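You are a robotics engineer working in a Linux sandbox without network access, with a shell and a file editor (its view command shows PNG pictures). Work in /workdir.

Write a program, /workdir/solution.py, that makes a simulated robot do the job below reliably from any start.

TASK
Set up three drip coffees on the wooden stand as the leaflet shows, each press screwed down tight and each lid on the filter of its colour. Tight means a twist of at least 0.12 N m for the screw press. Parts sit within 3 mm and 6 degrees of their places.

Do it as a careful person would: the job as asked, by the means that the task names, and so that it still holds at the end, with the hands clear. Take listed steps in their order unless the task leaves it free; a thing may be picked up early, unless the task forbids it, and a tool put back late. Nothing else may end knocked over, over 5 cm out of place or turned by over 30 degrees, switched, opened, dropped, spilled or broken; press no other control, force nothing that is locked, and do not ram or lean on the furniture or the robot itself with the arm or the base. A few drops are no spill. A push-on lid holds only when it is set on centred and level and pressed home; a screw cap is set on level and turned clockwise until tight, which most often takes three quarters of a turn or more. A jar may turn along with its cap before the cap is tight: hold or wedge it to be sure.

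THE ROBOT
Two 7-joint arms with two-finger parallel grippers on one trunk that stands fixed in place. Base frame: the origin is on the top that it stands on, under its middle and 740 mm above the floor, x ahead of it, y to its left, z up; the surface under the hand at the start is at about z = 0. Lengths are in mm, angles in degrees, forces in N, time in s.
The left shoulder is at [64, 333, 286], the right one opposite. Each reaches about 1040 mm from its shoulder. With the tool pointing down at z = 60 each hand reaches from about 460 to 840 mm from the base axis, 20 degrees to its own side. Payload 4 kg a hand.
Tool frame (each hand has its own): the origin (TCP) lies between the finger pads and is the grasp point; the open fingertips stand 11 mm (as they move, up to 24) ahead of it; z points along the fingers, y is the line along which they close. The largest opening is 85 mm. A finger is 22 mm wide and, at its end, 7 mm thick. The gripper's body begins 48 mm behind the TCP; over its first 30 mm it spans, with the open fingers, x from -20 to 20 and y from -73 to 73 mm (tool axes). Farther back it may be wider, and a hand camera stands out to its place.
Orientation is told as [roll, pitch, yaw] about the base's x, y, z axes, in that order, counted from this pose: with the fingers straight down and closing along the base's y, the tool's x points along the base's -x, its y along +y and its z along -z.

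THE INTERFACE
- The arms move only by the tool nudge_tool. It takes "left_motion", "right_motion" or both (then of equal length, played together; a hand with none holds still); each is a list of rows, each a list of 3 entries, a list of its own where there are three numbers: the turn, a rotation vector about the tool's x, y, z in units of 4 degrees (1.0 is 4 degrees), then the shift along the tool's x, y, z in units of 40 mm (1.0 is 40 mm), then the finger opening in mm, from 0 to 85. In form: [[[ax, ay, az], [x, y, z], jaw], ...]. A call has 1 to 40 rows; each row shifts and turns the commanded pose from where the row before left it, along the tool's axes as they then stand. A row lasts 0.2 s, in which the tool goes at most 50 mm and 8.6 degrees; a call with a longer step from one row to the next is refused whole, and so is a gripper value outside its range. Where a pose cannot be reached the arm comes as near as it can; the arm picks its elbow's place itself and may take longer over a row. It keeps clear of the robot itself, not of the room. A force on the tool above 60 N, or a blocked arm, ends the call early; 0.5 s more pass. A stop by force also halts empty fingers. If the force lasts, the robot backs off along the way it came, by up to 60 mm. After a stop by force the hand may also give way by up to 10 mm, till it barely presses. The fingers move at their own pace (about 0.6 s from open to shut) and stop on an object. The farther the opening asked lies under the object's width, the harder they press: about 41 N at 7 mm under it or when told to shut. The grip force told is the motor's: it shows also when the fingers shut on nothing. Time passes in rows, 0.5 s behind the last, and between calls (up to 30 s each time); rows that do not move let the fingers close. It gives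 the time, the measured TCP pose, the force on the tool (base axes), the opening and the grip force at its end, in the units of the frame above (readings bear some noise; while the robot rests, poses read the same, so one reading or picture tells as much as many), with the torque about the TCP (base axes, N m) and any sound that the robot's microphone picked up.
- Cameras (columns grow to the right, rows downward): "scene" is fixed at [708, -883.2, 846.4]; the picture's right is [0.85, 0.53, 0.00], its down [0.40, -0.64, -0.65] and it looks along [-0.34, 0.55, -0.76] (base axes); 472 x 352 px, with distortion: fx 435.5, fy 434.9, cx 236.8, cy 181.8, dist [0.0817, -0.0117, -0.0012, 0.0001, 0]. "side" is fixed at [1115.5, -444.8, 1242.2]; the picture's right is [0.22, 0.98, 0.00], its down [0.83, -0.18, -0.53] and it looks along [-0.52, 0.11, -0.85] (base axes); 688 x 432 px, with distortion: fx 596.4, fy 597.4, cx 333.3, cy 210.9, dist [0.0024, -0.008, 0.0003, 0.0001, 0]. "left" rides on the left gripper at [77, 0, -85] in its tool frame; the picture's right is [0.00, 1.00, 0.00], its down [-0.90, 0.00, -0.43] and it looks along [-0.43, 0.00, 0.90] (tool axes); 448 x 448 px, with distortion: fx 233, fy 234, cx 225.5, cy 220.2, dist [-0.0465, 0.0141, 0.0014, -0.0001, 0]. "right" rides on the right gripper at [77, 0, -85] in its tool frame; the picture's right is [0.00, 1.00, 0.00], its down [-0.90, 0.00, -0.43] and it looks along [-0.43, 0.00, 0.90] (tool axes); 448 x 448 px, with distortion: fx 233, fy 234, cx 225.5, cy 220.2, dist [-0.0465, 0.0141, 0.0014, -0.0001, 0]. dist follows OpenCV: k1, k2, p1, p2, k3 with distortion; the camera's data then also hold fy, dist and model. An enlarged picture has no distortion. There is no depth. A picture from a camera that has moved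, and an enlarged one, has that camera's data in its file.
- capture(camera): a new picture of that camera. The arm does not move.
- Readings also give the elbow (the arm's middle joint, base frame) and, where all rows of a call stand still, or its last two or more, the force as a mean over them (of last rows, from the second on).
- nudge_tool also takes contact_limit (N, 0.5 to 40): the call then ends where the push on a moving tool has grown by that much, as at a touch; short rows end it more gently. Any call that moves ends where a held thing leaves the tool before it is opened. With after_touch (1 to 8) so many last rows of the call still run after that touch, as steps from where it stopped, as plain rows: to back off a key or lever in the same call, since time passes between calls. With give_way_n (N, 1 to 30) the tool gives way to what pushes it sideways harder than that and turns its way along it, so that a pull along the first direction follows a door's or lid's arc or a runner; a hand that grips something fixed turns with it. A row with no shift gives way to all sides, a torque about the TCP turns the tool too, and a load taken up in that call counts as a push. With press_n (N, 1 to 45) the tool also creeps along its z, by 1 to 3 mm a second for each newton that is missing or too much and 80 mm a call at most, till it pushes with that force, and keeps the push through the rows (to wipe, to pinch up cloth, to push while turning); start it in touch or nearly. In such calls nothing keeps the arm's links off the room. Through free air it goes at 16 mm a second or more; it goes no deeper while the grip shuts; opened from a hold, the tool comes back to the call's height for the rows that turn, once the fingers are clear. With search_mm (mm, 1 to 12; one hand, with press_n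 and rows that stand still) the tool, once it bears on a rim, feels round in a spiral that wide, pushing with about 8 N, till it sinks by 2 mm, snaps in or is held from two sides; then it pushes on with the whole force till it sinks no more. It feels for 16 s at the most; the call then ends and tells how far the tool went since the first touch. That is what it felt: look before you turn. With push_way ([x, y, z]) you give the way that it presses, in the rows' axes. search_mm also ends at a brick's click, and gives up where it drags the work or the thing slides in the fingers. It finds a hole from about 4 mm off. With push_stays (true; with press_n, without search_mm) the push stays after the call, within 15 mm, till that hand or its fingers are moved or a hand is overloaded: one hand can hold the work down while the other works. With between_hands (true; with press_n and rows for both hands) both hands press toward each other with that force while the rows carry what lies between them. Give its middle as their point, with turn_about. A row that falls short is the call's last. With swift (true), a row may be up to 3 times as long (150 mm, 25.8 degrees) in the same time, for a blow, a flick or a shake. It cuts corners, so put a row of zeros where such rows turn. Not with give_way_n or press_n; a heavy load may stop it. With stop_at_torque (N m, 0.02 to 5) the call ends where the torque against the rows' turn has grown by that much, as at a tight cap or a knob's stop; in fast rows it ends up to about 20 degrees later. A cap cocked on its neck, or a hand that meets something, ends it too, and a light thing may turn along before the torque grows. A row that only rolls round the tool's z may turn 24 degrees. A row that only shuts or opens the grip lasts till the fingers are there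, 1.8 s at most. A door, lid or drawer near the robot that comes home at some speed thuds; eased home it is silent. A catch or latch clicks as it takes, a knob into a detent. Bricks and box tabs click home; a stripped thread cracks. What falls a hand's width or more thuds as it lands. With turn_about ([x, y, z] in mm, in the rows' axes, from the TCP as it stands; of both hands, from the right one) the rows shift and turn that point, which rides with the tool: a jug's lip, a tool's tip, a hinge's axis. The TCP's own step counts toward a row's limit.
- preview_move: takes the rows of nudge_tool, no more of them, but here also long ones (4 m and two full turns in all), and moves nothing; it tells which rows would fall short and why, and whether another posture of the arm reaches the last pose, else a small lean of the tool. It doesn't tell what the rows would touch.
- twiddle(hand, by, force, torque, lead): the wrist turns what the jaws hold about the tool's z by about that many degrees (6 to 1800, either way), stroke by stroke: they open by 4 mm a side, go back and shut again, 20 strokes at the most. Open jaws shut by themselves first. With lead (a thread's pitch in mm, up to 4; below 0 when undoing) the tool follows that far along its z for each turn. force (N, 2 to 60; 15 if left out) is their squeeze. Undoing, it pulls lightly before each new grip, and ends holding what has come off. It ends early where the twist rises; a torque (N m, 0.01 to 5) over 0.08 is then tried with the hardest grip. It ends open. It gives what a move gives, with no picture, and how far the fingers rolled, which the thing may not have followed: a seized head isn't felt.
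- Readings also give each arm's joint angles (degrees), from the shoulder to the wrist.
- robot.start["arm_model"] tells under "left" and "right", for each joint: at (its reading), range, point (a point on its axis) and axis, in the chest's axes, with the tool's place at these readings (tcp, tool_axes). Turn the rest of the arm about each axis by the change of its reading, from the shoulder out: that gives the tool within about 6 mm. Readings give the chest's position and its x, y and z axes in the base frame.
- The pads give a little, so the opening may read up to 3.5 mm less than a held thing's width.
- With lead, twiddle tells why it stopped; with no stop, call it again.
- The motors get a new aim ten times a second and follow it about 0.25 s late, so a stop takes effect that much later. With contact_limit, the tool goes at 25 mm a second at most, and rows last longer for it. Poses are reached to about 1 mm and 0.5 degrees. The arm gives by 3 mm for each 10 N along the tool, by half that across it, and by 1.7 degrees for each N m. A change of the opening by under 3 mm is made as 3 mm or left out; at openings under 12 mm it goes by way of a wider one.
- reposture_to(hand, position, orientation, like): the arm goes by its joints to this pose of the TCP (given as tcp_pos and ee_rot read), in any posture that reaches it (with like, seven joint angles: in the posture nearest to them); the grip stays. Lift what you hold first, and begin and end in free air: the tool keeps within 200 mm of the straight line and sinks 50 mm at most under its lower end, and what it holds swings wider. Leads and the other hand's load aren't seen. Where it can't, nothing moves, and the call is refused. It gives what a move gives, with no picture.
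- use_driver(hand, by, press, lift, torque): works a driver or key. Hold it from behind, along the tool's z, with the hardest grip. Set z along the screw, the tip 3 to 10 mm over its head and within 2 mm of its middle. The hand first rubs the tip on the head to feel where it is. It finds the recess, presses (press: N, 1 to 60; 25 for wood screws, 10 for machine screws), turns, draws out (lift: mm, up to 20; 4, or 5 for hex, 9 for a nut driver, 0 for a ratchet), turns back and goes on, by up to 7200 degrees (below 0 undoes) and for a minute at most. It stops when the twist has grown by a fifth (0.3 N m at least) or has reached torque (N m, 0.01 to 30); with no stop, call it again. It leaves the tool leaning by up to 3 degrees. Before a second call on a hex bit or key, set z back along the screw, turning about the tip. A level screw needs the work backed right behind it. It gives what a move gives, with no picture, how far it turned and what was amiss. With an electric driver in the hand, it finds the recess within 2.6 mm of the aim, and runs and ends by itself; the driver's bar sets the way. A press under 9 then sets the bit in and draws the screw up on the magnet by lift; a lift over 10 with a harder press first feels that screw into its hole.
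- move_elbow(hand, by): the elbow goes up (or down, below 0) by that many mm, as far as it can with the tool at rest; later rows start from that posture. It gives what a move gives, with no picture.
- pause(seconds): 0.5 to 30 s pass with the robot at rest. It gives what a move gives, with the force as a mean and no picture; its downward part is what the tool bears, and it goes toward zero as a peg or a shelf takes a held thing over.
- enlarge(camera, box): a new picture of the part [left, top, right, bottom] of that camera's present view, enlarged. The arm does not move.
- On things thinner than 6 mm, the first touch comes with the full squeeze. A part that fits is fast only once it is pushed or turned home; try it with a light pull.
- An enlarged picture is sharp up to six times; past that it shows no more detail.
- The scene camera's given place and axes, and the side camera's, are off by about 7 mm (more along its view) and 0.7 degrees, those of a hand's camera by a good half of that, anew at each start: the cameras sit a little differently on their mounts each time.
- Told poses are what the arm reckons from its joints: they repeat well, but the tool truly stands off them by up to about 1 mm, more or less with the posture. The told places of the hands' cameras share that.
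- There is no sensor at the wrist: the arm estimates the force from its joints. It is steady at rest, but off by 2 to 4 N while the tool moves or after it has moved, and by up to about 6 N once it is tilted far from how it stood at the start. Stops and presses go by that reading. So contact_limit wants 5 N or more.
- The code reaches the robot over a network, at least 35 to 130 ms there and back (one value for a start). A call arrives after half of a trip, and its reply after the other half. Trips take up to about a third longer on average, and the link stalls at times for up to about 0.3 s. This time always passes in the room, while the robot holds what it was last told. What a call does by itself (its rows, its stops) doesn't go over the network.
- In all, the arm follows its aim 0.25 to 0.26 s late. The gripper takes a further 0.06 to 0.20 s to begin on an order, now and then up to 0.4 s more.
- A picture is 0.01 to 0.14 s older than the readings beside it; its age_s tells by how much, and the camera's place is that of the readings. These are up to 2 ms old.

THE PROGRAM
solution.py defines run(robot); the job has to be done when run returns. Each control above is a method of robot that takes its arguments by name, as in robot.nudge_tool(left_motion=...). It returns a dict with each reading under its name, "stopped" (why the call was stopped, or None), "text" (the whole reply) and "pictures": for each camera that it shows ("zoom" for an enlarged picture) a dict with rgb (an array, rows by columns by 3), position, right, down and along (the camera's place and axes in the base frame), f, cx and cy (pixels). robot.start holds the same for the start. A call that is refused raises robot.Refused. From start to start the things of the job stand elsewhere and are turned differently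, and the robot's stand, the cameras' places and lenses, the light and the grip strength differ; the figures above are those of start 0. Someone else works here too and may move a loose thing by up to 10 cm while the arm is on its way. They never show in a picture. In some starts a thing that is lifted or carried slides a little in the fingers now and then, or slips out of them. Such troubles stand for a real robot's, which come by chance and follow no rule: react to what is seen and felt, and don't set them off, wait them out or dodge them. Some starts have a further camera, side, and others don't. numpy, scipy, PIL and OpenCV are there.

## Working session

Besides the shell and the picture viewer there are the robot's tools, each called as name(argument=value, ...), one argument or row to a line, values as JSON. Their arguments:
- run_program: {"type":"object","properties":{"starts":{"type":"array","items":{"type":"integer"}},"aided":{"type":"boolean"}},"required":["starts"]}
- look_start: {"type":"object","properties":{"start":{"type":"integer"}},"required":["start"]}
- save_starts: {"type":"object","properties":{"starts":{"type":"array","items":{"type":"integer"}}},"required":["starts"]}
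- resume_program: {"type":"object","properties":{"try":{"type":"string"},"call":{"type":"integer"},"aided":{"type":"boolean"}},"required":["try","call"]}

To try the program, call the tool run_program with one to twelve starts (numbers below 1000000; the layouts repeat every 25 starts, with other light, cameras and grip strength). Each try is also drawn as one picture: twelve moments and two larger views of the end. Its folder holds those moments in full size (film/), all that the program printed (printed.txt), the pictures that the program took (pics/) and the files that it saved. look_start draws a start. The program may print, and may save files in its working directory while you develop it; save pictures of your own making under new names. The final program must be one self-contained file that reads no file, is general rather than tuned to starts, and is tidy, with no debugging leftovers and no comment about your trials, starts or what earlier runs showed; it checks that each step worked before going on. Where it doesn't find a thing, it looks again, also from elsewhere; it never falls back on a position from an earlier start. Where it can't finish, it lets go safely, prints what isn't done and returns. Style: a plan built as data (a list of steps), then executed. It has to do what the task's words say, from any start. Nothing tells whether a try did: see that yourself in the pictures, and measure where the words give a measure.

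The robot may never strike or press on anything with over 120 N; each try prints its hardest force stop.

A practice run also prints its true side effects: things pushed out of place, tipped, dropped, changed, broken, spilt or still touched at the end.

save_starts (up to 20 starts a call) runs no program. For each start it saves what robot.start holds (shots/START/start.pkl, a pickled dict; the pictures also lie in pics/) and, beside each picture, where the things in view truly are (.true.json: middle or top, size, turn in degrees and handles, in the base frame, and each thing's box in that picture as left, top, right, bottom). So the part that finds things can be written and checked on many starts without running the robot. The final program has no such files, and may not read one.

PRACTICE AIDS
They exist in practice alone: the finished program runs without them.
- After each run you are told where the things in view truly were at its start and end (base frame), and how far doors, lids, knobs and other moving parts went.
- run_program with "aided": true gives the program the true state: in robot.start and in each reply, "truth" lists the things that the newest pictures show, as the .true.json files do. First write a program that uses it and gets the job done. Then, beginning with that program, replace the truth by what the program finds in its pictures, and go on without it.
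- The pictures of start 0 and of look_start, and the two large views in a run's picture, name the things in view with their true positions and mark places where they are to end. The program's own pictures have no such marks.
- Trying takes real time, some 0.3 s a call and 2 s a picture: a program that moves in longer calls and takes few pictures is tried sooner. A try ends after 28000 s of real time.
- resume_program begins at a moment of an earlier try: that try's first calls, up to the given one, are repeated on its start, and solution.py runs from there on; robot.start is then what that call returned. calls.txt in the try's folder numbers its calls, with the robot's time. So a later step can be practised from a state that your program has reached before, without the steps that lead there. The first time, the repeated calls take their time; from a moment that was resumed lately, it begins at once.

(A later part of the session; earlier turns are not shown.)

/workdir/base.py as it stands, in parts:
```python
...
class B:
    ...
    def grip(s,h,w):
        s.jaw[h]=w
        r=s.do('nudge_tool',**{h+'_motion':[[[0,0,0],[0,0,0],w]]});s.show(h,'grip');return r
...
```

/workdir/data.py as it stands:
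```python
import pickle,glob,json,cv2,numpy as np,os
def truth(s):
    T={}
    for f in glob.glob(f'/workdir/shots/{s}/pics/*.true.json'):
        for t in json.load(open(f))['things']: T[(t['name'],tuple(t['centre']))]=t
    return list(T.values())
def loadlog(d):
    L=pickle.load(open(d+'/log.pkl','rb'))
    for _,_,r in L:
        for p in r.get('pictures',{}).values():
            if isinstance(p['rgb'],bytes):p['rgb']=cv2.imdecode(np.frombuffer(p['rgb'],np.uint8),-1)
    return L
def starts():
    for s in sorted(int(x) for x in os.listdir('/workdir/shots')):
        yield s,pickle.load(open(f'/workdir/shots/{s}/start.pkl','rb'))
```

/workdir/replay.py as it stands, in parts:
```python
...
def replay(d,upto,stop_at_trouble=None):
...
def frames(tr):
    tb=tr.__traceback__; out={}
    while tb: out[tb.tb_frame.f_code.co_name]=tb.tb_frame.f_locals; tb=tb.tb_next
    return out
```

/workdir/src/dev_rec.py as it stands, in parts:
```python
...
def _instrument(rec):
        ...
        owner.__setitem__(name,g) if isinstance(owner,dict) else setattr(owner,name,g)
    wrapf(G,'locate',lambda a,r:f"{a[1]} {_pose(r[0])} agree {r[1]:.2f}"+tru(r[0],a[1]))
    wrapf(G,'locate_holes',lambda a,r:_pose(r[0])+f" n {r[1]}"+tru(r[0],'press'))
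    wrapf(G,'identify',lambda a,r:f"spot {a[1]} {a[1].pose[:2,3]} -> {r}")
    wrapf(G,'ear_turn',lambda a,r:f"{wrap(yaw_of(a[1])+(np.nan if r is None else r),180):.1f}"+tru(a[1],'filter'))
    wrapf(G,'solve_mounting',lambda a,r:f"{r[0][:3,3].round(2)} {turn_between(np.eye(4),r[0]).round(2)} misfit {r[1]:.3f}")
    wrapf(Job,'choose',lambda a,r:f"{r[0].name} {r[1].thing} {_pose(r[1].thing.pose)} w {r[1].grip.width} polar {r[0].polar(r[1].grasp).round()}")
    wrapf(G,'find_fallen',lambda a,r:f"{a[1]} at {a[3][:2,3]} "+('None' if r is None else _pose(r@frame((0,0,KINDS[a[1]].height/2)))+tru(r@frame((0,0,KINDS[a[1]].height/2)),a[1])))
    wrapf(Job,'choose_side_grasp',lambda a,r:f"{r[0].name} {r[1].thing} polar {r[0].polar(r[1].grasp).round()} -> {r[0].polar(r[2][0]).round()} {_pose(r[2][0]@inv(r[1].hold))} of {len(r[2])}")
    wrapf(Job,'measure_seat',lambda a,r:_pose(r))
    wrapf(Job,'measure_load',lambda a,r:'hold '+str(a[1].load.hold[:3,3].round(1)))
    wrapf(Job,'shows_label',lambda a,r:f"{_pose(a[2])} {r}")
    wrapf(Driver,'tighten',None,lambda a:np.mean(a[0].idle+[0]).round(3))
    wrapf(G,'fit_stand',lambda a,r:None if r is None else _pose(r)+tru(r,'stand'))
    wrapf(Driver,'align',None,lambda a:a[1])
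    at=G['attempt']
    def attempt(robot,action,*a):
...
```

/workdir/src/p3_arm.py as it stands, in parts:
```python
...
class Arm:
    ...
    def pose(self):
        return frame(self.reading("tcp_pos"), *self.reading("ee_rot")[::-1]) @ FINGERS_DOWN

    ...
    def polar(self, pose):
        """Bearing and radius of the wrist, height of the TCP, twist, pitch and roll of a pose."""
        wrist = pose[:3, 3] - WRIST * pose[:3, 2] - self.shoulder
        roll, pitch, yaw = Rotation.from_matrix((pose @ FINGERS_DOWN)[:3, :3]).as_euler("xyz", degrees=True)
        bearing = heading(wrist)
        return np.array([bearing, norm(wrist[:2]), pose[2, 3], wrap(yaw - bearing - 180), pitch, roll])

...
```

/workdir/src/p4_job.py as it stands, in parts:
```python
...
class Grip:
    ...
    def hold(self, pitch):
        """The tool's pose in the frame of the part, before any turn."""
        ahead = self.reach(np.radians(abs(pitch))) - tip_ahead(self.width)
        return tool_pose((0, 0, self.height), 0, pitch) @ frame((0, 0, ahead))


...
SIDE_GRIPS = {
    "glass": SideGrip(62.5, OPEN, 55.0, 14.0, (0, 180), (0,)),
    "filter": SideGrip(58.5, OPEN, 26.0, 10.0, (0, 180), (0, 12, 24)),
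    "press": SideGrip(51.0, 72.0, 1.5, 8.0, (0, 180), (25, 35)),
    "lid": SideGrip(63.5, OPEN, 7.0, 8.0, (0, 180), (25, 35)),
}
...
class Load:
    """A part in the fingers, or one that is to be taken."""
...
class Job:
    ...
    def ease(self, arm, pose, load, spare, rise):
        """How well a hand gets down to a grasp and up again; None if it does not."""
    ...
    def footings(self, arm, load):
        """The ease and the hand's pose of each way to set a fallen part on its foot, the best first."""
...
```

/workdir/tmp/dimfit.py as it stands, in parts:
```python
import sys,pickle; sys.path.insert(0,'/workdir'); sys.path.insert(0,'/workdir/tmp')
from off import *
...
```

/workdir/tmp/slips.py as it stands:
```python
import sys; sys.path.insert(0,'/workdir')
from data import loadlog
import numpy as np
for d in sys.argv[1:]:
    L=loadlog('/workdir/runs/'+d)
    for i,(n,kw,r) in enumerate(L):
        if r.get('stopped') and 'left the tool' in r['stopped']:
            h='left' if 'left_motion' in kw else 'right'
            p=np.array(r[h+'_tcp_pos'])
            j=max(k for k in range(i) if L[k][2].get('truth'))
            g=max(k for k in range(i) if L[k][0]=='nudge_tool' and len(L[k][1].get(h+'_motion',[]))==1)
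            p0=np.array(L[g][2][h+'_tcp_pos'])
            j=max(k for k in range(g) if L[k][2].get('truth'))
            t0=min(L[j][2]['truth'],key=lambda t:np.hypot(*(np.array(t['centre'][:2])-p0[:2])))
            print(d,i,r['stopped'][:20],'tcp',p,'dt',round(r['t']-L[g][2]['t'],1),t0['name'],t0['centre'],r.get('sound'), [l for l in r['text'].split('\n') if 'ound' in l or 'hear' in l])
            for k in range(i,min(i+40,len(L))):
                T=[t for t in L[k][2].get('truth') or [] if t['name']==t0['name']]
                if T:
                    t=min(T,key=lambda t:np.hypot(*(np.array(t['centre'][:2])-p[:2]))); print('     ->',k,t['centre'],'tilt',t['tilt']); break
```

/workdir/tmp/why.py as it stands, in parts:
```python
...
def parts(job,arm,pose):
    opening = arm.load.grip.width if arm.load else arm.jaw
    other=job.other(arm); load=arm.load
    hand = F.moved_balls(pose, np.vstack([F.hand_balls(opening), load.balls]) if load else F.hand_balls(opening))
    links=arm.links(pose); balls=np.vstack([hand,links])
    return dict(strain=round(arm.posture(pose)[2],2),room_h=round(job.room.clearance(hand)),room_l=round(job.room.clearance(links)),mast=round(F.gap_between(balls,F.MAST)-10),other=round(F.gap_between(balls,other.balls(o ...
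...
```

run_program(
  starts=[50,51,52,53,54,55,56,57,58,59,60,62],
  aided=true,
)

```text
start 50: the program ran to its end; ended at 1465 s after 888 calls; force stops 0; side effects: none; picture: runs/027_start50/film.png
truly, at the start (base frame, mm): coffee stand middle [367.0, -190.0, 11.0], turned -49.0 degrees; milk glass middle [414.0, 41.0, 43.0], turned -92.0 degrees; red drip filter middle [160.0, 6.0, 30.0], turned -85.0 degrees; red filter lid middle [699.0, -354.0, 17.0], turned 32.0 degrees; milk glass middle [451.0, -110.0, 43.0], turned -48.0 degrees; gold drip filter middle [321.0, 179.0, 30.0], turned 82.0 degrees; gold filter lid middle [515.0, -535.0, 17.0], turned 150.0 degrees; milk glass middle [567.0, -211.0, 43.0], turned 19.0 degrees; teal drip filter middle [105.0, -140.0, 30.0], turned -44.0 degrees; teal filter lid middle [320.0, -446.0, 17.0], turned -150.0 degrees; screw press middle [537.0, -440.0, 23.0], turned 42.0 degrees; screw press middle [669.0, -253.0, 23.0], turned 152.0 degrees; screw press middle [217.0, -393.0, 23.0], turned 49.0 degrees; leaflet middle [661.0, 46.0, 133.0], turned -46.0 degrees
truly, at the end (base frame, mm): coffee stand middle [367.0, -189.0, 11.0], turned -49.0 degrees; milk glass middle [292.0, -101.0, 53.0], turned -122.0 degrees; red drip filter middle [292.0, -101.0, 119.0], turned -49.0 degrees; red filter lid middle [292.0, -100.0, 160.0], turned 77.0 degrees; milk glass middle [442.0, -274.0, 53.0], turned -80.0 degrees; gold drip filter middle [368.0, -189.0, 119.0], turned 131.0 degrees; gold filter lid middle [368.0, -189.0, 160.0], turned 165.0 degrees; milk glass middle [368.0, -189.0, 53.0], turned 1.0 degrees; teal drip filter middle [443.0, -275.0, 119.0], turned -48.0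 degrees; teal filter lid middle [443.0, -274.0, 160.0], turned -93.0 degrees; screw press middle [292.0, -101.0, 133.0], turned 116.0 degrees; screw press middle [368.0, -189.0, 133.0], turned -34.0 degrees; screw press middle [443.0, -275.0, 133.0], turned -134.0 degrees
calibrate the right camera: the gold filter is not where it was
set filter 3 in place: the left arm was stopped: stopped in row 10 (left hand): the held thing left the tool; the commanded pose is now the measured one
set lid 2 in place: the gold lid is not where it was
set lid 3 in place: the right arm was stopped: stopped in row 14 (right hand): the held thing left the tool; the commanded pose is now the measured one
All three coffees are set up.

start 51: the program ran to its end; ended at 1016 s after 625 calls; force stops 0; side effects: none; picture: runs/027_start51/film.png
truly, at the start (base frame, mm): coffee stand middle [339.0, -184.0, 11.0], turned -46.0 degrees; milk glass middle [346.0, -4.0, 43.0], turned 64.0 degrees; red drip filter middle [200.0, 47.0, 30.0], turned 115.0 degrees; red filter lid middle [737.0, -272.0, 17.0], turned 58.0 degrees; milk glass middle [430.0, -109.0, 43.0], turned -96.0 degrees; gold drip filter middle [173.0, 199.0, 30.0], turned -45.0 degrees; gold filter lid middle [704.0, -452.0, 17.0], turned 154.0 degrees; milk glass middle [413.0, 73.0, 43.0], turned 139.0 degrees; teal drip filter middle [130.0, -178.0, 30.0], turned -118.0 degrees; teal filter lid middle [469.0, -472.0, 17.0], turned -106.0 degrees; screw press middle [527.0, -187.0, 23.0], turned -49.0 degrees; screw press middle [393.0, -381.0, 23.0], turned 142.0 degrees; screw press middle [541.0, -77.0, 23.0], turned 62.0 degrees; leaflet middle [589.0, 130.0, 133.0], turned -47.0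 degrees
truly, at the end (base frame, mm): coffee stand middle [339.0, -184.0, 11.0], turned -47.0 degrees; milk glass middle [420.0, -266.0, 53.0], turned 22.0 degrees; red drip filter middle [261.0, -100.0, 119.0], turned 133.0 degrees; red filter lid middle [261.0, -99.0, 160.0], turned 103.0 degrees; milk glass middle [260.0, -100.0, 53.0], turned -133.0 degrees; gold drip filter middle [160.0, 213.0, 37.0], turned -153.0 degrees; gold filter lid middle [704.0, -452.0, 17.0], turned 154.0 degrees; milk glass middle [339.0, -184.0, 53.0], turned 111.0 degrees; teal drip filter middle [420.0, -267.0, 119.0], turned -47.0 degrees; teal filter lid middle [420.0, -266.0, 160.0], turned -77.0 degrees; screw press middle [420.0, -267.0, 133.0], turned -2.0 degrees; screw press middle [393.0, -381.0, 23.0], turned 142.0 degrees; screw press middle [261.0, -100.0, 133.0], turned 104.0 degrees
set filter 2 in place: the right arm was stopped: stopped in row 18 (right hand): the held thing left the tool; the commanded pose is now the measured one
set filter 2 in place: no hand can stand the gold filter up
set filter 2 in place: no hand can stand the gold filter up
set filter 2 in place: no hand can stand the gold filter up
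set filter 2 in place: no hand can stand the gold filter up
set filter 2 in place: no hand can stand the gold filter up
set filter 2 in place: no hand can stand the gold filter up
set filter 2 in place: no hand can stand the gold filter up
set filter 2 in place: no hand can stand the gold filter up
set filter 2 in place: no hand can stand the gold filter up
Not done: set filter 2 in place; set press 2 in place; screw press 2 tight; set lid 2 in place

start 52: the program ran to its end; ended at 1382 s after 828 calls; force stops 0; side effects: none; picture: runs/027_start52/film.png
truly, at the start (base frame, mm): coffee stand middle [360.0, -206.0, 11.0], turned -45.0 degrees; milk glass middle [439.0, -130.0, 43.0], turned -134.0 degrees; red drip filter middle [150.0, 98.0, 30.0], turned 29.0 degrees; red filter lid middle [800.0, -186.0, 17.0], turned 61.0 degrees; milk glass middle [483.0, -29.0, 43.0], turned 123.0 degrees; gold drip filter middle [359.0, 57.0, 30.0], turned -19.0 degrees; gold filter lid middle [578.0, -478.0, 17.0], turned -93.0 degrees; milk glass middle [300.0, -389.0, 43.0], turned -118.0 degrees; teal drip filter middle [151.0, -203.0, 30.0], turned 128.0 degrees; teal filter lid middle [552.0, -350.0, 17.0], turned 128.0 degrees; screw press middle [409.0, -414.0, 23.0], turned 31.0 degrees; screw press middle [647.0, -305.0, 23.0], turned -13.0 degrees; screw press middle [742.0, -426.0, 23.0], turned 116.0 degrees; leaflet middle [615.0, 87.0, 133.0], turned -45.0 degrees
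truly, at the end (base frame, mm): coffee stand middle [361.0, -205.0, 11.0], turned -45.0 degrees; milk glass middle [361.0, -204.0, 53.0], turned -170.0 degrees; red drip filter middle [279.0, -124.0, 119.0], turned 134.0 degrees; red filter lid middle [278.0, -123.0, 160.0], turned -119.0 degrees; milk glass middle [279.0, -123.0, 53.0], turned 102.0 degrees; gold drip filter middle [360.0, -205.0, 119.0], turned -45.0 degrees; gold filter lid middle [361.0, -205.0, 160.0], turned -48.0 degrees; milk glass middle [443.0, -285.0, 53.0], turned -127.0 degrees; teal drip filter middle [443.0, -285.0, 119.0], turned 134.0 degrees; teal filter lid middle [443.0, -285.0, 160.0], turned 113.0 degrees; screw press middle [360.0, -205.0, 133.0], turned 14.0 degrees; screw press middle [279.0, -124.0, 133.0], turned 164.0 degrees; screw press middle [443.0, -285.0, 133.0], turned -165.0 degrees
set press 1 in place: the fingers did not get the press
All three coffees are set up.

start 53: the program ran to its end; ended at 1330 s after 829 calls; force stops 0; side effects: none; picture: runs/027_start53/film.png
truly, at the start (base frame, mm): coffee stand middle [289.0, -135.0, 11.0], turned -45.0 degrees; milk glass middle [424.0, 83.0, 43.0], turned 44.0 degrees; red drip filter middle [113.0, 47.0, 30.0], turned -34.0 degrees; red filter lid middle [640.0, -192.0, 17.0], turned -139.0 degrees; milk glass middle [330.0, 149.0, 43.0], turned -146.0 degrees; gold drip filter middle [200.0, 239.0, 30.0], turned -64.0 degrees; gold filter lid middle [438.0, -104.0, 17.0], turned -40.0 degrees; milk glass middle [515.0, -12.0, 43.0], turned 59.0 degrees; teal drip filter middle [359.0, -26.0, 30.0], turned -138.0 degrees; teal filter lid middle [220.0, -274.0, 17.0],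 turned -124.0 degrees; screw press middle [453.0, -466.0, 23.0], turned 81.0 degrees; screw press middle [449.0, -323.0, 23.0], turned 75.0 degrees; screw press middle [558.0, -87.0, 23.0], turned -41.0 degrees; leaflet middle [555.0, 172.0, 133.0], turned -46.0 degrees
truly, at the end (base frame, mm): coffee stand middle [289.0, -134.0, 11.0], turned -45.0 degrees; milk glass middle [290.0, -134.0, 53.0], turned -2.0 degrees; red drip filter middle [208.0, -52.0, 119.0], turned -45.0 degrees; red filter lid middle [208.0, -52.0, 160.0], turned -93.0 degrees; milk glass middle [371.0, -215.0, 53.0], turned 153.0 degrees; gold drip filter middle [289.0, -134.0, 119.0], turned -45.0 degrees; gold filter lid middle [289.0, -134.0, 160.0], turned -25.0 degrees; milk glass middle [208.0, -53.0, 53.0], turned -19.0 degrees; teal drip filter middle [370.0, -216.0, 119.0], turned -45.0 degrees; teal filter lid middle [370.0, -215.0, 160.0], turned -109.0 degrees; screw press middle [289.0, -134.0, 133.0], turned -30.0 degrees; screw press middle [370.0, -216.0, 133.0], turned 120.0 degrees; screw press middle [208.0, -52.0, 133.0], turned -30.0 degrees
All three coffees are set up.

start 54: the program ran to its end; ended at 1417 s after 840 calls; force stops 0; side effects: none; picture: runs/027_start54/film.png
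truly, at the start (base frame, mm): coffee stand middle [289.0, -206.0, 11.0], turned -45.0 degrees; milk glass middle [45.0, -159.0, 43.0], turned 86.0 degrees; red drip filter middle [126.0, -5.0, 30.0], turned 46.0 degrees; red filter lid middle [593.0, -199.0, 17.0], turned -91.0 degrees; milk glass middle [494.0, -342.0, 43.0], turned -12.0 degrees; gold drip filter middle [395.0, -80.0, 30.0], turned -66.0 degrees; gold filter lid middle [491.0, -481.0, 17.0], turned -126.0 degrees; milk glass middle [243.0, -347.0, 43.0], turned 41.0 degrees; teal drip filter middle [300.0, 93.0, 30.0], turned -61.0 degrees; teal filter lid middle [562.0, -406.0, 17.0], turned -45.0 degrees; screw press middle [468.0, -621.0, 23.0], turned -127.0 degrees; screw press middle [290.0, -461.0, 23.0], turned -50.0 degrees; screw press middle [669.0, -421.0, 23.0], turned 171.0 degrees; leaflet middle [636.0, 0.0, 133.0], turned -45.0 degrees
truly, at the end (base frame, mm): coffee stand middle [290.0, -205.0, 11.0], turned -45.0 degrees; milk glass middle [209.0, -123.0, 53.0], turned 126.0 degrees; red drip filter middle [210.0, -123.0, 119.0], turned 134.0 degrees; red filter lid middle [210.0, -123.0, 160.0], turned -46.0 degrees; milk glass middle [290.0, -203.0, 53.0], turned -16.0 degrees; gold drip filter middle [290.0, -203.0, 119.0], turned -45.0 degrees; gold filter lid middle [291.0, -203.0, 160.0], turned -81.0 degrees; milk glass middle [371.0, -286.0, 53.0], turned 39.0 degrees; teal drip filter middle [371.0, -286.0, 119.0], turned -45.0 degrees; teal filter lid middle [371.0, -285.0, 160.0], turned -15.0 degrees; screw press middle [290.0, -203.0, 133.0], turned -120.0 degrees; screw press middle [371.0, -286.0, 133.0], turned 120.0 degrees; screw press middle [210.0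, -123.0, 133.0], turned -60.0 degrees
set glass 2 in place: the right arm was stopped: stopped in row 6 (right hand): the held thing left the tool; the commanded pose is now the measured one
All three coffees are set up.

start 55: the program ran to its end; ended at 1490 s after 891 calls; force stops 0; side effects: none; picture: runs/027_start55/film.png
truly, at the start (base frame, mm): coffee stand middle [428.0, -214.0, 11.0], turned 53.0 degrees; milk glass middle [262.0, 21.0, 43.0], turned 165.0 degrees; red drip filter middle [125.0, -7.0, 30.0], turned -79.0 degrees; red filter lid middle [639.0, -222.0, 17.0], turned 111.0 degrees; milk glass middle [376.0, 16.0, 43.0], turned 27.0 degrees; gold drip filter middle [80.0, 181.0, 30.0], turned -125.0 degrees; gold filter lid middle [722.0, -92.0, 17.0], turned 48.0 degrees; milk glass middle [627.0, 145.0, 43.0], turned 87.0 degrees; teal drip filter middle [169.0, -181.0, 30.0], turned 25.0 degrees; teal filter lid middle [621.0, 20.0, 17.0], turned -63.0 degrees; screw press middle [781.0, 21.0, 23.0], turned -12.0 degrees; screw press middle [487.0, 82.0, 23.0], turned 135.0 degrees; screw press middle [749.0, 197.0, 23.0], turned 22.0 degrees; leaflet middle [395.0, 311.0, 133.0], turned 0.0 degrees
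truly, at the end (base frame, mm): coffee stand middle [429.0, -214.0, 11.0], turned 53.0 degrees; milk glass middle [429.0, -214.0, 53.0], turned 97.0 degrees; red drip filter middle [360.0, -306.0, 119.0], turned -127.0 degrees; red filter lid middle [360.0, -306.0, 160.0], turned 96.0 degrees; milk glass middle [359.0, -306.0, 53.0], turned -36.0 degrees; gold drip filter middle [429.0, -215.0, 119.0], turned -128.0 degrees; gold filter lid middle [429.0, -215.0, 160.0], turned 48.0 degrees; milk glass middle [498.0, -123.0, 53.0], turned 3.0 degrees; teal drip filter middle [497.0, -123.0, 119.0], turned 54.0 degrees; teal filter lid middle [498.0, -123.0, 160.0], turned -63.0 degrees; screw press middle [497.0, -123.0, 133.0], turned 85.0 degrees; screw press middle [360.0, -306.0, 133.0], turned -157.0 degrees; screw press middle [429.0, -215.0, 133.0], turned -50.0 degrees; leaflet middle [395.0, 311.0, 133.0], turned 0.0 degrees
calibrate the left camera: the teal filter is not where it was
set filter 3 in place: the left arm was stopped: stopped in row 5 (left hand): the held thing left the tool; the commanded pose is now the measured one
All three coffees are set up.

start 56: the program ran to its end; ended at 1329 s after 836 calls; force stops 0; side effects: none; picture: runs/027_start56/film.png
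truly, at the start (base frame, mm): coffee stand middle [372.0, -203.0, 11.0], turned -47.0 degrees; milk glass middle [210.0, -217.0, 43.0], turned -174.0 degrees; red drip filter middle [130.0, -82.0, 30.0], turned 126.0 degrees; red filter lid middle [582.0, -217.0, 17.0], turned 43.0 degrees; milk glass middle [735.0, -299.0, 43.0], turned -95.0 degrees; gold drip filter middle [226.0, 105.0, 30.0], turned 23.0 degrees; gold filter lid middle [507.0, -464.0, 17.0], turned -163.0 degrees; milk glass middle [493.0, -14.0, 43.0], turned 45.0 degrees; teal drip filter middle [302.0, -308.0, 30.0], turned 49.0 degrees; teal filter lid middle [642.0, -519.0, 17.0], turned -99.0 degrees; screw press middle [378.0, -420.0, 23.0], turned 63.0 degrees; screw press middle [572.0, -376.0, 23.0], turned 137.0 degrees; screw press middle [431.0, -91.0, 23.0], turned -156.0 degrees; leaflet middle [631.0, 71.0, 133.0], turned -46.0 degrees
truly, at the end (base frame, mm): coffee stand middle [372.0, -203.0, 11.0], turned -48.0 degrees; milk glass middle [372.0, -203.0, 53.0], turned -178.0 degrees; red drip filter middle [294.0, -120.0, 119.0], turned 131.0 degrees; red filter lid middle [294.0, -119.0, 160.0], turned 74.0 degrees; milk glass middle [450.0, -288.0, 53.0], turned -113.0 degrees; gold drip filter middle [372.0, -203.0, 119.0], turned -48.0 degrees; gold filter lid middle [373.0, -204.0, 160.0], turned -132.0 degrees; milk glass middle [294.0, -119.0, 53.0], turned 14.0 degrees; teal drip filter middle [451.0, -288.0, 119.0], turned 132.0 degrees; teal filter lid middle [451.0, -289.0, 160.0], turned -83.0 degrees; screw press middle [451.0, -288.0, 133.0], turned -74.0 degrees; screw press middle [294.0, -120.0, 133.0], turned -139.0 degrees; screw press middle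 [372.0, -203.0, 133.0], turned 175.0 degrees
set filter 1 in place: the left arm was stopped: stopped in row 8 (left hand): the held thing left the tool; the commanded pose is now the measured one
All three coffees are set up.

start 57: the program ran to its end; ended at 1358 s after 819 calls; force stops 0; side effects: none; picture: runs/027_start57/film.png
truly, at the start (base frame, mm): coffee stand middle [358.0, -192.0, 11.0], turned -48.0 degrees; milk glass middle [328.0, 28.0, 43.0], turned 6.0 degrees; red drip filter middle [110.0, 119.0, 30.0], turned 119.0 degrees; red filter lid middle [587.0, -246.0, 17.0], turned -148.0 degrees; milk glass middle [398.0, -57.0, 43.0], turned 165.0 degrees; gold drip filter middle [275.0, 217.0, 30.0], turned 47.0 degrees; gold filter lid middle [212.0, -407.0, 17.0], turned 180.0 degrees; milk glass middle [499.0, -160.0, 43.0], turned -23.0 degrees; teal drip filter middle [142.0, -180.0, 30.0], turned 27.0 degrees; teal filter lid middle [746.0, -285.0, 17.0], turned 50.0 degrees; screw press middle [651.0, -470.0, 23.0], turned -3.0 degrees; screw press middle [553.0, -437.0, 23.0], turned 112.0 degrees; screw press middle [680.0, -345.0, 23.0], turned 121.0 degrees; leaflet middle [621.0, 85.0, 133.0], turned -42.0 degrees
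truly, at the end (base frame, mm): coffee stand middle [358.0, -192.0, 11.0], turned -48.0 degrees; milk glass middle [436.0, -277.0, 53.0], turned -55.0 degrees; red drip filter middle [282.0, -107.0, 119.0], turned 132.0 degrees; red filter lid middle [282.0, -106.0, 160.0], turned -119.0 degrees; milk glass middle [282.0, -107.0, 53.0], turned 130.0 degrees; gold drip filter middle [359.0, -190.0, 119.0], turned 132.0 degrees; gold filter lid middle [359.0, -191.0, 160.0], turned -150.0 degrees; milk glass middle [359.0, -190.0, 53.0], turned -53.0 degrees; teal drip filter middle [437.0, -277.0, 119.0], turned 133.0 degrees; teal filter lid middle [437.0, -277.0, 160.0], turned 65.0 degrees; screw press middle [359.0, -190.0, 133.0], turned 178.0 degrees; screw press middle [282.0, -107.0, 133.0], turned -77.0 degrees
All three coffees are set up.

start 58: the program ran to its end; ended at 1285 s after 807 calls; force stops 0; side effects: none; picture: runs/027_start58/film.png
truly, at the start (base frame, mm): coffee stand middle [302.0, -123.0, 11.0], turned -45.0 degrees; milk glass middle [285.0, 71.0, 43.0], turned -42.0 degrees; red drip filter middle [161.0, 196.0, 30.0], turned 33.0 degrees; red filter lid middle [485.0, -486.0, 17.0], turned -130.0 degrees; milk glass middle [130.0, -193.0, 43.0], turned -38.0 degrees; gold drip filter middle [395.0, 19.0, 30.0], turned -108.0 degrees; gold filter lid middle [509.0, -277.0, 17.0], turned -130.0 degrees; milk glass middle [241.0, -433.0, 43.0], turned -126.0 degrees; teal drip filter middle [106.0, 86.0, 30.0], turned -132.0 degrees; teal filter lid middle [613.0, -227.0, 17.0], turned -165.0 degrees; screw press middle [271.0, -340.0, 23.0], turned -49.0 degrees; screw press middle [386.0, -360.0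, 23.0], turned -74.0 degrees; screw press middle [765.0, -266.0, 23.0], turned -139.0 degrees; leaflet middle [577.0, 141.0, 133.0], turned -43.0 degrees
truly, at the end (base frame, mm): coffee stand middle [303.0, -123.0, 11.0], turned -45.0 degrees; milk glass middle [223.0, -41.0, 53.0], turned -46.0 degrees; red drip filter middle [223.0, -42.0, 119.0], turned 135.0 degrees; red filter lid middle [224.0, -41.0, 160.0], turned -55.0 degrees; milk glass middle [304.0, -122.0, 53.0], turned -122.0 degrees; gold drip filter middle [305.0, -122.0, 119.0], turned -45.0 degrees; gold filter lid middle [305.0, -122.0, 160.0], turned -85.0 degrees; milk glass middle [385.0, -203.0, 53.0], turned -108.0 degrees; teal drip filter middle [385.0, -204.0, 119.0], turned 135.0 degrees; teal filter lid middle [386.0, -204.0, 160.0], turned -165.0 degrees; screw press middle [305.0, -122.0, 133.0], turned 45.0 degrees; screw press middle [223.0, -42.0, 133.0], turned 165.0 degrees; screw press middle [385.0, -204.0, 133.0], turned -124.0 degrees; leaflet middle [577.0, 141.0, 133.0], turned -43.0 degrees
All three coffees are set up.

start 59: the program ran to its end; ended at 1436 s after 878 calls; force stops 0; side effects: none; picture: runs/027_start59/film.png
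truly, at the start (base frame, mm): coffee stand middle [297.0, -211.0, 11.0], turned -44.0 degrees; milk glass middle [506.0, -121.0, 43.0], turned -121.0 degrees; red drip filter middle [149.0, 47.0, 30.0], turned -47.0 degrees; red filter lid middle [579.0, -524.0, 17.0], turned 10.0 degrees; milk glass middle [415.0, -46.0, 43.0], turned -47.0 degrees; gold drip filter middle [330.0, 44.0, 30.0], turned 36.0 degrees; gold filter lid middle [319.0, -543.0, 17.0], turned -37.0 degrees; milk glass middle [546.0, -352.0, 43.0], turned 91.0 degrees; teal drip filter middle [19.0, -152.0, 30.0], turned -60.0 degrees; teal filter lid middle [289.0, -414.0, 17.0], turned -53.0 degrees; screw press middle [228.0, -328.0, 23.0], turned -24.0 degrees; screw press middle [648.0, -282.0, 23.0], turned 45.0 degrees; screw press middle [461.0, -210.0, 23.0], turned -4.0 degrees; leaflet middle [573.0, 65.0, 133.0], turned -45.0 degrees
truly, at the end (base frame, mm): coffee stand middle [297.0, -210.0, 11.0], turned -44.0 degrees; milk glass middle [297.0, -210.0, 53.0], turned -159.0 degrees; red drip filter middle [217.0, -130.0, 119.0], turned 135.0 degrees; red filter lid middle [217.0, -129.0, 160.0], turned 70.0 degrees; milk glass middle [217.0, -130.0, 53.0], turned -107.0 degrees; gold drip filter middle [296.0, -210.0, 119.0], turned -44.0 degrees; gold filter lid middle [297.0, -209.0, 160.0], turned 38.0 degrees; milk glass middle [379.0, -290.0, 53.0], turned 69.0 degrees; teal drip filter middle [379.0, -290.0, 119.0], turned 136.0 degrees; teal filter lid middle [379.0, -289.0, 160.0], turned -39.0 degrees; screw press middle [379.0, -290.0, 133.0], turned -104.0 degrees; screw press middle [217.0, -130.0, 133.0], turned -75.0 degrees; screw press middle [296.0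, -210.0, 133.0], turned 1.0 degrees; leaflet middle [573.0, 65.0, 133.0], turned -45.0 degrees
set filter 3 in place: the teal filter is not where it was
All three coffees are set up.

start 60: the program ran to its end; ended at 1385 s after 849 calls; force stops 0; side effects: none; picture: runs/027_start60/film.png
truly, at the start (base frame, mm): coffee stand middle [363.0, -179.0, 11.0], turned -44.0 degrees; milk glass middle [408.0, -37.0, 43.0], turned -142.0 degrees; red drip filter middle [192.0, 16.0, 30.0], turned 94.0 degrees; red filter lid middle [693.0, -475.0, 17.0], turned -48.0 degrees; milk glass middle [350.0, -368.0, 43.0], turned 44.0 degrees; gold drip filter middle [309.0, 183.0, 30.0], turned -40.0 degrees; gold filter lid middle [489.0, -407.0, 17.0], turned -100.0 degrees; milk glass middle [520.0, -129.0, 43.0], turned -38.0 degrees; teal drip filter middle [90.0, -108.0, 30.0], turned 148.0 degrees; teal filter lid middle [552.0, -538.0, 17.0], turned -22.0 degrees; screw press middle [592.0, -199.0, 23.0], turned -13.0 degrees; screw press middle [751.0, -250.0, 23.0], turned 44.0 degrees; screw press middle [645.0, -301.0, 23.0], turned 49.0 degrees; leaflet middle [661.0, 60.0, 133.0], turned -45.0 degrees
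truly, at the end (base frame, mm): coffee stand middle [363.0, -179.0, 11.0], turned -45.0 degrees; milk glass middle [281.0, -98.0, 53.0], turned -177.0 degrees; red drip filter middle [282.0, -98.0, 119.0], turned 135.0 degrees; red filter lid middle [282.0, -97.0, 160.0], turned 11.0 degrees; milk glass middle [444.0, -260.0, 53.0], turned 50.0 degrees; gold drip filter middle [363.0, -179.0, 119.0], turned 135.0 degrees; gold filter lid middle [363.0, -179.0, 160.0], turned -55.0 degrees; milk glass middle [362.0, -179.0, 53.0], turned -76.0 degrees; teal drip filter middle [445.0, -260.0, 119.0], turned -45.0 degrees; teal filter lid middle [446.0, -260.0, 160.0], turned 23.0 degrees; screw press middle [363.0, -179.0, 133.0], turned -41.0 degrees; screw press middle [445.0, -260.0, 133.0], turned -123.0 degrees; screw press middle [282.0, -98.0, 133.0], turned 105.0 degrees
set press 1 in place: the press is not where it was
All three coffees are set up.

start 62: the program ran to its end; ended at 1037 s after 674 calls; force stops 0; side effects: none; picture: runs/027_start62/film.png
truly, at the start (base frame, mm): coffee stand middle [376.0, -210.0, 11.0], turned -49.0 degrees; milk glass middle [393.0, 55.0, 43.0], turned -103.0 degrees; red drip filter middle [218.0, 26.0, 30.0], turned -104.0 degrees; red filter lid middle [649.0, -324.0, 17.0], turned -40.0 degrees; milk glass middle [293.0, -324.0, 43.0], turned 52.0 degrees; gold drip filter middle [288.0, 199.0, 30.0], turned -69.0 degrees; gold filter lid middle [488.0, -490.0, 17.0], turned 162.0 degrees; milk glass middle [539.0, -191.0, 43.0], turned -58.0 degrees; teal drip filter middle [135.0, -176.0, 30.0], turned -111.0 degrees; teal filter lid middle [609.0, -431.0, 17.0], turned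 -51.0 degrees; screw press middle [371.0, -400.0, 23.0], turned 93.0 degrees; screw press middle [783.0, -360.0, 23.0], turned 172.0 degrees; screw press middle [519.0, -80.0, 23.0], turned -179.0 degrees; leaflet middle [653.0, 54.0, 133.0], turned -40.0 degrees
truly, at the end (base frame, mm): coffee stand middle [376.0, -210.0, 11.0], turned -49.0 degrees; milk glass middle [302.0, -123.0, 53.0], turned -145.0 degrees; red drip filter middle [302.0, -124.0, 119.0], turned 131.0 degrees; red filter lid middle [303.0, -123.0, 160.0], turned 5.0 degrees; milk glass middle [452.0, -297.0, 53.0], turned 52.0 degrees; gold drip filter middle [377.0, -210.0, 119.0], turned -48.0 degrees; gold filter lid middle [377.0, -210.0, 160.0], turned -168.0 degrees; milk glass middle [377.0, -210.0, 53.0], turned -74.0 degrees; teal drip filter middle [452.0, -298.0, 119.0], turned -30.0 degrees; teal filter lid middle [609.0, -431.0, 17.0], turned -51.0 degrees; screw press middle [377.0, -210.0, 133.0], turned 176.0 degrees; screw press middle [789.0, -405.0, 13.0], turned 168.0 degrees; screw press middle [302.0, -124.0, 133.0], turned 116.0 degrees
set press 3 in place: the right arm was stopped: stopped in row 4 (right hand): the held thing left the tool; the commanded pose is now the measured one
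set press 3 in place: no hand can stand the press up
set press 3 in place: no hand can stand the press up
set press 3 in place: no hand can stand the press up
set press 3 in place: no hand can stand the press up
set press 3 in place: no hand can stand the press up
set press 3 in place: no hand can stand the press up
set press 3 in place: no hand can stand the press up
set press 3 in place: no hand can stand the press up
set press 3 in place: no hand can stand the press up
set lid 1 in place: the red lid is not where it was
Not done: set press 3 in place; screw press 3 tight; set lid 3 in place
```

```bash
cd /workdir && cp -r src src_027; python3 tmp/slips.py runs/027_* 2>&1 | cut -c1-220 | tail -30; cat > tmp/su.py <<'E'
import sys; sys.path.insert(0,'/workdir'); sys.path.insert(0,'/workdir/tmp')
from why import *
import pickle
job,tr=replay(sys.argv[1],9999,'no hand can stand')
thing=frames(tr)['choose_side_grasp']['thing']; grip=F.SIDE_GRIPS[thing.kind]
print(thing,thing.pose[:3,3],thing.pose[:3,2]*100,'vacated',job.vacated)
for arm in job.arms.values():
  for turn in grip.turns:
    for pitch in range(35,126,10):
        load=F.Load(thing,grip,grip.hold(pitch if turn else -pitch),turn); e=job.ease(arm,load.grasp,load,[thing],45)
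        arm.jaw=grip.opening; things=job.room.things; job.room.things=[t for t in things if t is not thing]
        p=parts(job,arm,load.grasp); job.room.things=things
        if p['strain']<1.3: print(arm.name,turn,pitch,arm.polar(load.grasp),e,p,e is not None and len(job.footings(arm,load)))
E
python3 tmp/su.py 027_start51 & python3 tmp/su.py 027_start62 > tmp/su62.txt; wait; cat tmp/su62.txt
```

```text
Traceback (most recent call last):
  File "/workdir/tmp/slips.py", line 5, in <module>
    L=loadlog('/workdir/runs/'+d)
  File "/workdir/data.py", line 8, in loadlog
    L=pickle.load(open(d+'/log.pkl','rb'))
                  ~~~~^^^^^^^^^^^^^^^^^^^
FileNotFoundError: [Errno 2] No such file or directory: '/workdir/runs/runs/027_start50/log.pkl'
set filter 2 in place: the right arm was stopped: stopped in row 18 (right hand): the held thing left the tool; the commanded pose is now the measured one
stopped at 207 trouble
gold filter [172. 186.  45.] [-38.  89. -26.] vacated [array([ 430., -108.,    0.]), array([413.,  73.,   0.]), array([346.,  -4.,   0.]), array([200.,  47.,   0.]), array([173., 199.,   0.])]
right 0 75 [  85.  697.   47. -150.   30.    5.] None {'strain': np.float64(1.0), 'room_h': 30, 'room_l': 218, 'mast': 57, 'other': -51, 'col': 457} False
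right 0 85 [  83.  653.   47. -149.   20.    5.] None {'strain': np.float64(1.0), 'room_h': 31, 'room_l': 209, 'mast': 81, 'other': -29, 'col': 441} False
right 0 95 [  80.  608.   48. -147.   10.    4.] -37.13921436877026 {'strain': np.float64(0.98), 'room_h': 32, 'room_l': 231, 'mast': 103, 'other': 8, 'col': 423} 0
right 0 105 [  77.  562.   48. -145.   -0.    4.] -14.983868914157965 {'strain': np.float64(0.94), 'room_h': 33, 'room_l': 249, 'mast': 125, 'other': 36, 'col': 407} 0
right 0 115 [  74.  517.   48. -142.  -10.    4.] -7.3248898451076405 {'strain': np.float64(0.86), 'room_h': 32, 'room_l': 254, 'mast': 140, 'other': 56, 'col': 385} 0
right 0 125 [  70.  476.   47. -139.  -20.    5.] 3.9404924490172437 {'strain': np.float64(0.71), 'room_h': 31, 'room_l': 207, 'mast': 133, 'other': 76, 'col': 365} 0
right 180 75 [ 85. 697.  47.  30. -30.  -5.] None {'strain': np.float64(0.91), 'room_h': 30, 'room_l': 218, 'mast': 57, 'other': -51, 'col': 457} False
right 180 85 [ 83. 653.  47.  31. -20.  -5.] None {'strain': np.float64(0.72), 'room_h': 31, 'room_l': 209, 'mast': 81, 'other': -31, 'col': 456} False
right 180 95 [ 80. 608.  48.  33. -10.  -4.] None {'strain': np.float64(0.53), 'room_h': 32, 'room_l': 231, 'mast': 103, 'other': -11, 'col': 449} False
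right 180 105 [ 77. 562.  48.  35.   0.  -4.] 1.7274951548619413 {'strain': np.float64(0.51), 'room_h': 33, 'room_l': 249, 'mast': 125, 'other': 9, 'col': 432} 0
right 180 115 [ 74. 517.  48.  38.  10.  -4.] 18.369957950622887 {'strain': np.float64(0.49), 'room_h': 32, 'room_l': 254, 'mast': 140, 'other': 27, 'col': 413} 0
right 180 125 [ 70. 476.  47.  41.  20.  -5.] 9.199705526678791 {'strain': np.float64(0.7), 'room_h': 31, 'room_l': 207, 'mast': 133, 'other': 47, 'col': 370} 0
left 0 35 [  91.  160.   42. -147.   69.   12.] None {'strain': np.float64(1.24), 'room_h': 12, 'room_l': 68, 'mast': 157, 'other': 95, 'col': -55} False
left 0 115 [-48. 219.  48. -20. -10.   4.] None {'strain': np.float64(1.16), 'room_h': 32, 'room_l': 254, 'mast': 140, 'other': -62, 'col': 56} False
left 0 125 [-52. 270.  47. -17. -20.   5.] -11.032381135299328 {'strain': np.float64(0.96), 'room_h': 31, 'room_l': 207, 'mast': 133, 'other': -68, 'col': 76} 0
left 180 35 [ 91. 160.  42.  33. -69. -12.] None {'strain': np.float64(1.24), 'room_h': -21, 'room_l': 68, 'mast': 157, 'other': 95, 'col': -55} False
left 180 115 [-48. 219.  48. 160.  10.  -4.] None {'strain': np.float64(1.16), 'room_h': 32, 'room_l': 254, 'mast': 140, 'other': -62, 'col': 27} False
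left 180 125 [-52. 270.  47. 163.  20.  -5.] None {'strain': np.float64(1.09), 'room_h': 31, 'room_l': 207, 'mast': 133, 'other': -68, 'col': 47} False
set press 3 in place: the right arm was stopped: stopped in row 4 (right hand): the held thing left the tool; the commanded pose is now the measured one
stopped at 608 trouble
press [ 793. -385.   22.] [-19. -89. -41.] vacated [array([392.,  56.,   0.]), array([ 539., -191.,    0.]), array([ 293., -324.,    0.]), array([218.,  27.,   0.]), array([287., 199.,   0.]), array([ 135., -176.,    0.]), array([519., -80.,   0.]), array([ 371., -400.,    0.]), array([ 783., -360.,    0.])]
right 0 45 [-28. 755.  26. 105.  69.  -0.] None {'strain': np.float64(1.23), 'room_h': -2, 'room_l': 86, 'mast': 257, 'other': 495, 'col': 595} False
right 0 55 [-26. 749.  28. 104.  59.  -0.] None {'strain': np.float64(1.16), 'room_h': 12, 'room_l': 133, 'mast': 257, 'other': 495, 'col': 595} False
right 0 65 [-23. 742.  30. 101.  49.  -0.] None {'strain': np.float64(1.11), 'room_h': 13, 'room_l': 133, 'mast': 257, 'other': 495, 'col': 596} False
right 0 75 [-20. 735.  31.  98.  39.  -0.] None {'strain': np.float64(1.08), 'room_h': 14, 'room_l': 140, 'mast': 257, 'other': 493, 'col': 596} False
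right 0 85 [-17. 730.  33.  94.  29.  -0.] None {'strain': np.float64(1.05), 'room_h': 15, 'room_l': 164, 'mast': 257, 'other': 487, 'col': 597} False
right 0 95 [-13. 728.  33.  90.  19.  -0.] None {'strain': np.float64(1.05), 'room_h': 16, 'room_l': 168, 'mast': 257, 'other': 478, 'col': 599} False
right 0 105 [ -8. 729.  34.  86.   9.  -0.] None {'strain': np.float64(1.06), 'room_h': 17, 'room_l': 158, 'mast': 257, 'other': 467, 'col': 600} False
right 0 115 [ -4. 735.  34.  82.  -1.  -0.] None {'strain': np.float64(1.09), 'room_h': 18, 'room_l': 119, 'mast': 257, 'other': 455, 'col': 602} False
right 0 125 [  0. 746.  34.  77. -11.  -0.] None {'strain': np.float64(1.13), 'room_h': 17, 'room_l': 114, 'mast': 257, 'other': 438, 'col': 605} False
right 180 45 [-28. 755.  26. -75. -69.   0.] None {'strain': np.float64(1.23), 'room_h': -35, 'room_l': 86, 'mast': 257, 'other': 495, 'col': 595} False
right 180 55 [-26. 749.  28. -76. -59.   0.] None {'strain': np.float64(1.16), 'room_h': -11, 'room_l': 133, 'mast': 257, 'other': 495, 'col': 595} False
right 180 65 [-23. 742.  30. -79. -49.   0.] None {'strain': np.float64(1.11), 'room_h': 13, 'room_l': 133, 'mast': 257, 'other': 495, 'col': 596} False
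right 180 75 [-20. 735.  31. -82. -39.   0.] None {'strain': np.float64(1.08), 'room_h': 14, 'room_l': 140, 'mast': 257, 'other': 493, 'col': 596} False
right 180 85 [-17. 730.  33. -86. -29.   0.] None {'strain': np.float64(1.05), 'room_h': 15, 'room_l': 164, 'mast': 257, 'other': 487, 'col': 597} False
right 180 95 [-13. 728.  33. -90. -19.   0.] None {'strain': np.float64(1.05), 'room_h': 16, 'room_l': 168, 'mast': 257, 'other': 478, 'col': 599} False
right 180 105 [ -8. 729.  34. -94.  -9.   0.] None {'strain': np.float64(1.06), 'room_h': 17, 'room_l': 158, 'mast': 257, 'other': 467, 'col': 600} False
right 180 115 [ -4. 735.  34. -98.   1.   0.] None {'strain': np.float64(1.09), 'room_h': 18, 'room_l': 119, 'mast': 257, 'other': 455, 'col': 602} False
right 180 125 [   0.  746.   34. -103.   11.    0.] None {'strain': np.float64(1.13), 'room_h': 17, 'room_l': 114, 'mast': 257, 'other': 438, 'col': 605} False
```

```bash
cd /workdir && cat tmp/slips.py; python3 tmp/slips.py $(cd runs; ls -d 027_* 024_*) 2>&1 | cut -c1-220 | tail -50
```

```text
import sys; sys.path.insert(0,'/workdir')
from data import loadlog
import numpy as np
for d in sys.argv[1:]:
    L=loadlog('/workdir/runs/'+d)
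    for i,(n,kw,r) in enumerate(L):
        if r.get('stopped') and 'left the tool' in r['stopped']:
            h='left' if 'left_motion' in kw else 'right'
            p=np.array(r[h+'_tcp_pos'])
            j=max(k for k in range(i) if L[k][2].get('truth'))
            g=max(k for k in range(i) if L[k][0]=='nudge_tool' and len(L[k][1].get(h+'_motion',[]))==1)
            p0=np.array(L[g][2][h+'_tcp_pos'])
            j=max(k for k in range(g) if L[k][2].get('truth'))
            t0=min(L[j][2]['truth'],key=lambda t:np.hypot(*(np.array(t['centre'][:2])-p0[:2])))
            print(d,i,r['stopped'][:20],'tcp',p,'dt',round(r['t']-L[g][2]['t'],1),t0['name'],t0['centre'],r.get('sound'), [l for l in r['text'].split('\n') if 'ound' in l or 'hear' in l])
            for k in range(i,min(i+40,len(L))):
                T=[t for t in L[k][2].get('truth') or [] if t['name']==t0['name']]
                if T:
                    t=min(T,key=lambda t:np.hypot(*(np.array(t['centre'][:2])-p[:2]))); print('     ->',k,t['centre'],'tilt',t['tilt']); break
024_start11 496 stopped in row 10 (r tcp [ 471.  -163.9  339.5] dt 3.7 screw press [506.0, -155.0, 23.0] None ['heard: thud']
     -> 500 [559.0, -137.0, 23.0] tilt 0
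024_start12 166 stopped in row 3 (ri tcp [217.6  26.  100.4] dt 1.2 red drip filter [218.0, 26.0, 30.0] None []
     -> 170 [237.0, 42.0, 30.0] tilt 0
024_start12 798 stopped in row 6 (ri tcp [ 488.1 -490.1  265.4] dt 3.1 gold filter lid [488.0, -491.0, 17.0] None ['heard: thud']
     -> 802 [489.0, -490.0, 17.0] tilt 0
024_start28 667 stopped in row 7 (ri tcp [ 447.7 -323.7  296.7] dt 3.2 screw press [449.0, -323.0, 23.0] None ['heard: thud']
     -> 671 [426.0, -319.0, 23.0] tilt 0
024_start4 88 stopped in row 3 (le tcp [  44.2 -159.1  127. ] dt 1.3 milk glass [45.0, -159.0, 43.0] None []
     -> 92 [45.0, -159.0, 43.0] tilt 0
024_start4 165 stopped in row 3 (le tcp [ 243.4 -349.4  128.9] dt 1.4 milk glass [243.0, -347.0, 43.0] None []
     -> 169 [162.0, -361.0, 30.0] tilt 86
024_start5 160 stopped in row 3 (ri tcp [124.3  -6.2 100.8] dt 1.2 red drip filter [125.0, -7.0, 30.0] None []
     -> 164 [131.0, 0.0, 30.0] tilt 0
024_start5 206 stopped in row 4 (ri tcp [ 79.9 181.6 213.5] dt 2.7 gold drip filter [80.0, 181.0, 30.0] None []
     -> 210 [50.0, 228.0, 30.0] tilt 0
024_start7 116 stopped in row 3 (ri tcp [ 498.1 -160.1  126.8] dt 1.4 milk glass [499.0, -160.0, 43.0] None []
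     -> 120 [503.0, -153.0, 43.0] tilt 0
024_start9 163 stopped in row 4 (le tcp [433.8 -51.  213.4] dt 2.7 milk glass [434.0, -51.0, 43.0] None []
     -> 167 [543.0, -107.0, 30.0] tilt 86
024_start9 805 stopped in row 10 (r tcp [ 616.4 -252.6  340.9] dt 3.9 screw press [648.0, -282.0, 23.0] None ['heard: thud']
     -> 809 [461.0, -210.0, 23.0] tilt 0
027_start50 228 stopped in row 10 (l tcp [ 104.8 -140.5  236.9] dt 4.5 teal drip filter [105.0, -140.0, 30.0] None ['heard: thud']
     -> 237 [129.0, -85.0, 30.0] tilt 0
027_start50 851 stopped in row 14 (r tcp [ 268.6 -350.   127.8] dt 4.9 teal filter lid [320.0, -446.0, 17.0] None []
     -> 857 [280.0, -362.0, 17.0] tilt 0
027_start51 196 stopped in row 18 (r tcp [289.  136.5 200.4] dt 6.1 gold drip filter [173.0, 199.0, 30.0] None ['heard: thud']
     -> 202 [160.0, 213.0, 37.0] tilt 105
027_start54 118 stopped in row 6 (ri tcp [ 486.6 -275.1  119.3] dt 3.5 milk glass [494.0, -342.0, 43.0] None []
     -> 124 [489.0, -307.0, 43.0] tilt 0
027_start55 226 stopped in row 5 (le tcp [ 192.1 -205.4   90.5] dt 3.1 teal drip filter [152.0, -247.0, 30.0] None []
     -> 234 [158.0, -222.0, 30.0] tilt 0
027_start56 170 stopped in row 8 (le tcp [216.4 -53.8 145.1] dt 3.6 red drip filter [130.0, -82.0, 30.0] None []
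     -> 179 [206.0, -54.0, 30.0] tilt 0
027_start62 598 stopped in row 4 (ri tcp [ 781.  -359.   155.5] dt 3.2 screw press [783.0, -360.0, 23.0] None []
     -> 604 [789.0, -405.0, 13.0] tilt 116
```

```bash
cd /workdir && cat tmp/fallen.py; ls -la tmp/*.pkl
```

```text
import sys,time,pickle,os,re; sys.path.insert(0,'/workdir')
from off import *
import final
np.set_printoptions(precision=1,suppress=True)
def harvest(runs):
    out=[]
    for d in runs:
        R=Run(d); seen=[]; last=None
        for l in open('runs/'+d+'/lines.txt'):
            m=re.match(r'(\d+) enlarge',l)
            if m: last=int(m[1])
            m=re.match(r'  # find_fallen (\w+) at \[\s*(\S+)\s+(\S+?)\s*\]',l)
            if m:
                k=m[1]; P=np.array([float(m[2]),float(m[3])])
                if any(k==a and norm(P-b)<25 for a,b in seen): continue
                seen.append((k,P)); v=R.view(last)
                T=[t for t in v.truth if kind_of(t['name'])==k and t['tilt']>50 and norm(t['centre'][:2]-P)<60]
                out.append((d,last,k,P,T[0] if T else None,(v.lens,v.tool,inv(v.tool)@v.pose,v.opening)))
    return out
if __name__=='__main__':
    if sys.argv[1]=='h': D=harvest(sys.argv[2:]); pickle.dump(D,open('tmp/fallen.pkl','wb')); print(len(D),sum(d[4] is not None for d in D)); sys.exit()
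    fe=final.fit_edges; last={}
    def spy(*a,**k):
        r=fe(*a,**k); last['r']=r; last['e']=a[1]; return r
    final.fit_edges=spy; ims=[]; neg=[]
    for d,i,k,P,t,va in pickle.load(open('tmp/fallen2.pkl','rb')):
        if sys.argv[1] not in(k,'all','neg') or sys.argv[1]=='neg' and t: continue
        v=View(*va); v.i=i
        c='' if k in PALE_KINDS else t['name'].split()[0] if t else max(COLOURS,key=lambda c:v.masks[c].mean())
        p=find_fallen(v,k,c,frame((*P,0))); Q,a=last['r']
        if t or p is not None:
            print(d[4:],i,k,t and (t['centre'],t['tilt']),'agree %.2f'%a,None if p is None else (apply(p,[0,0,KINDS[k].height/2]),round(tilt_of(p))))
            ims.append(cv2.resize(draw(v,[(apply(Q,last['e'][:,:3]),(0,0,255))],1),(400,400)))
        else: neg.append(round(a,2))
    print('negatives',sorted(neg)[-12:],len(neg))
    if ims: sheet(ims[:12],4)
-rw-r--r-- 1 agent agent 56675340 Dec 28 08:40 tmp/fallen.pkl
-rw-r--r-- 1 agent agent 58484740 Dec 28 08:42 tmp/fallen2.pkl
-rw-r--r-- 1 agent agent      567 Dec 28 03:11 tmp/geo.pkl
```

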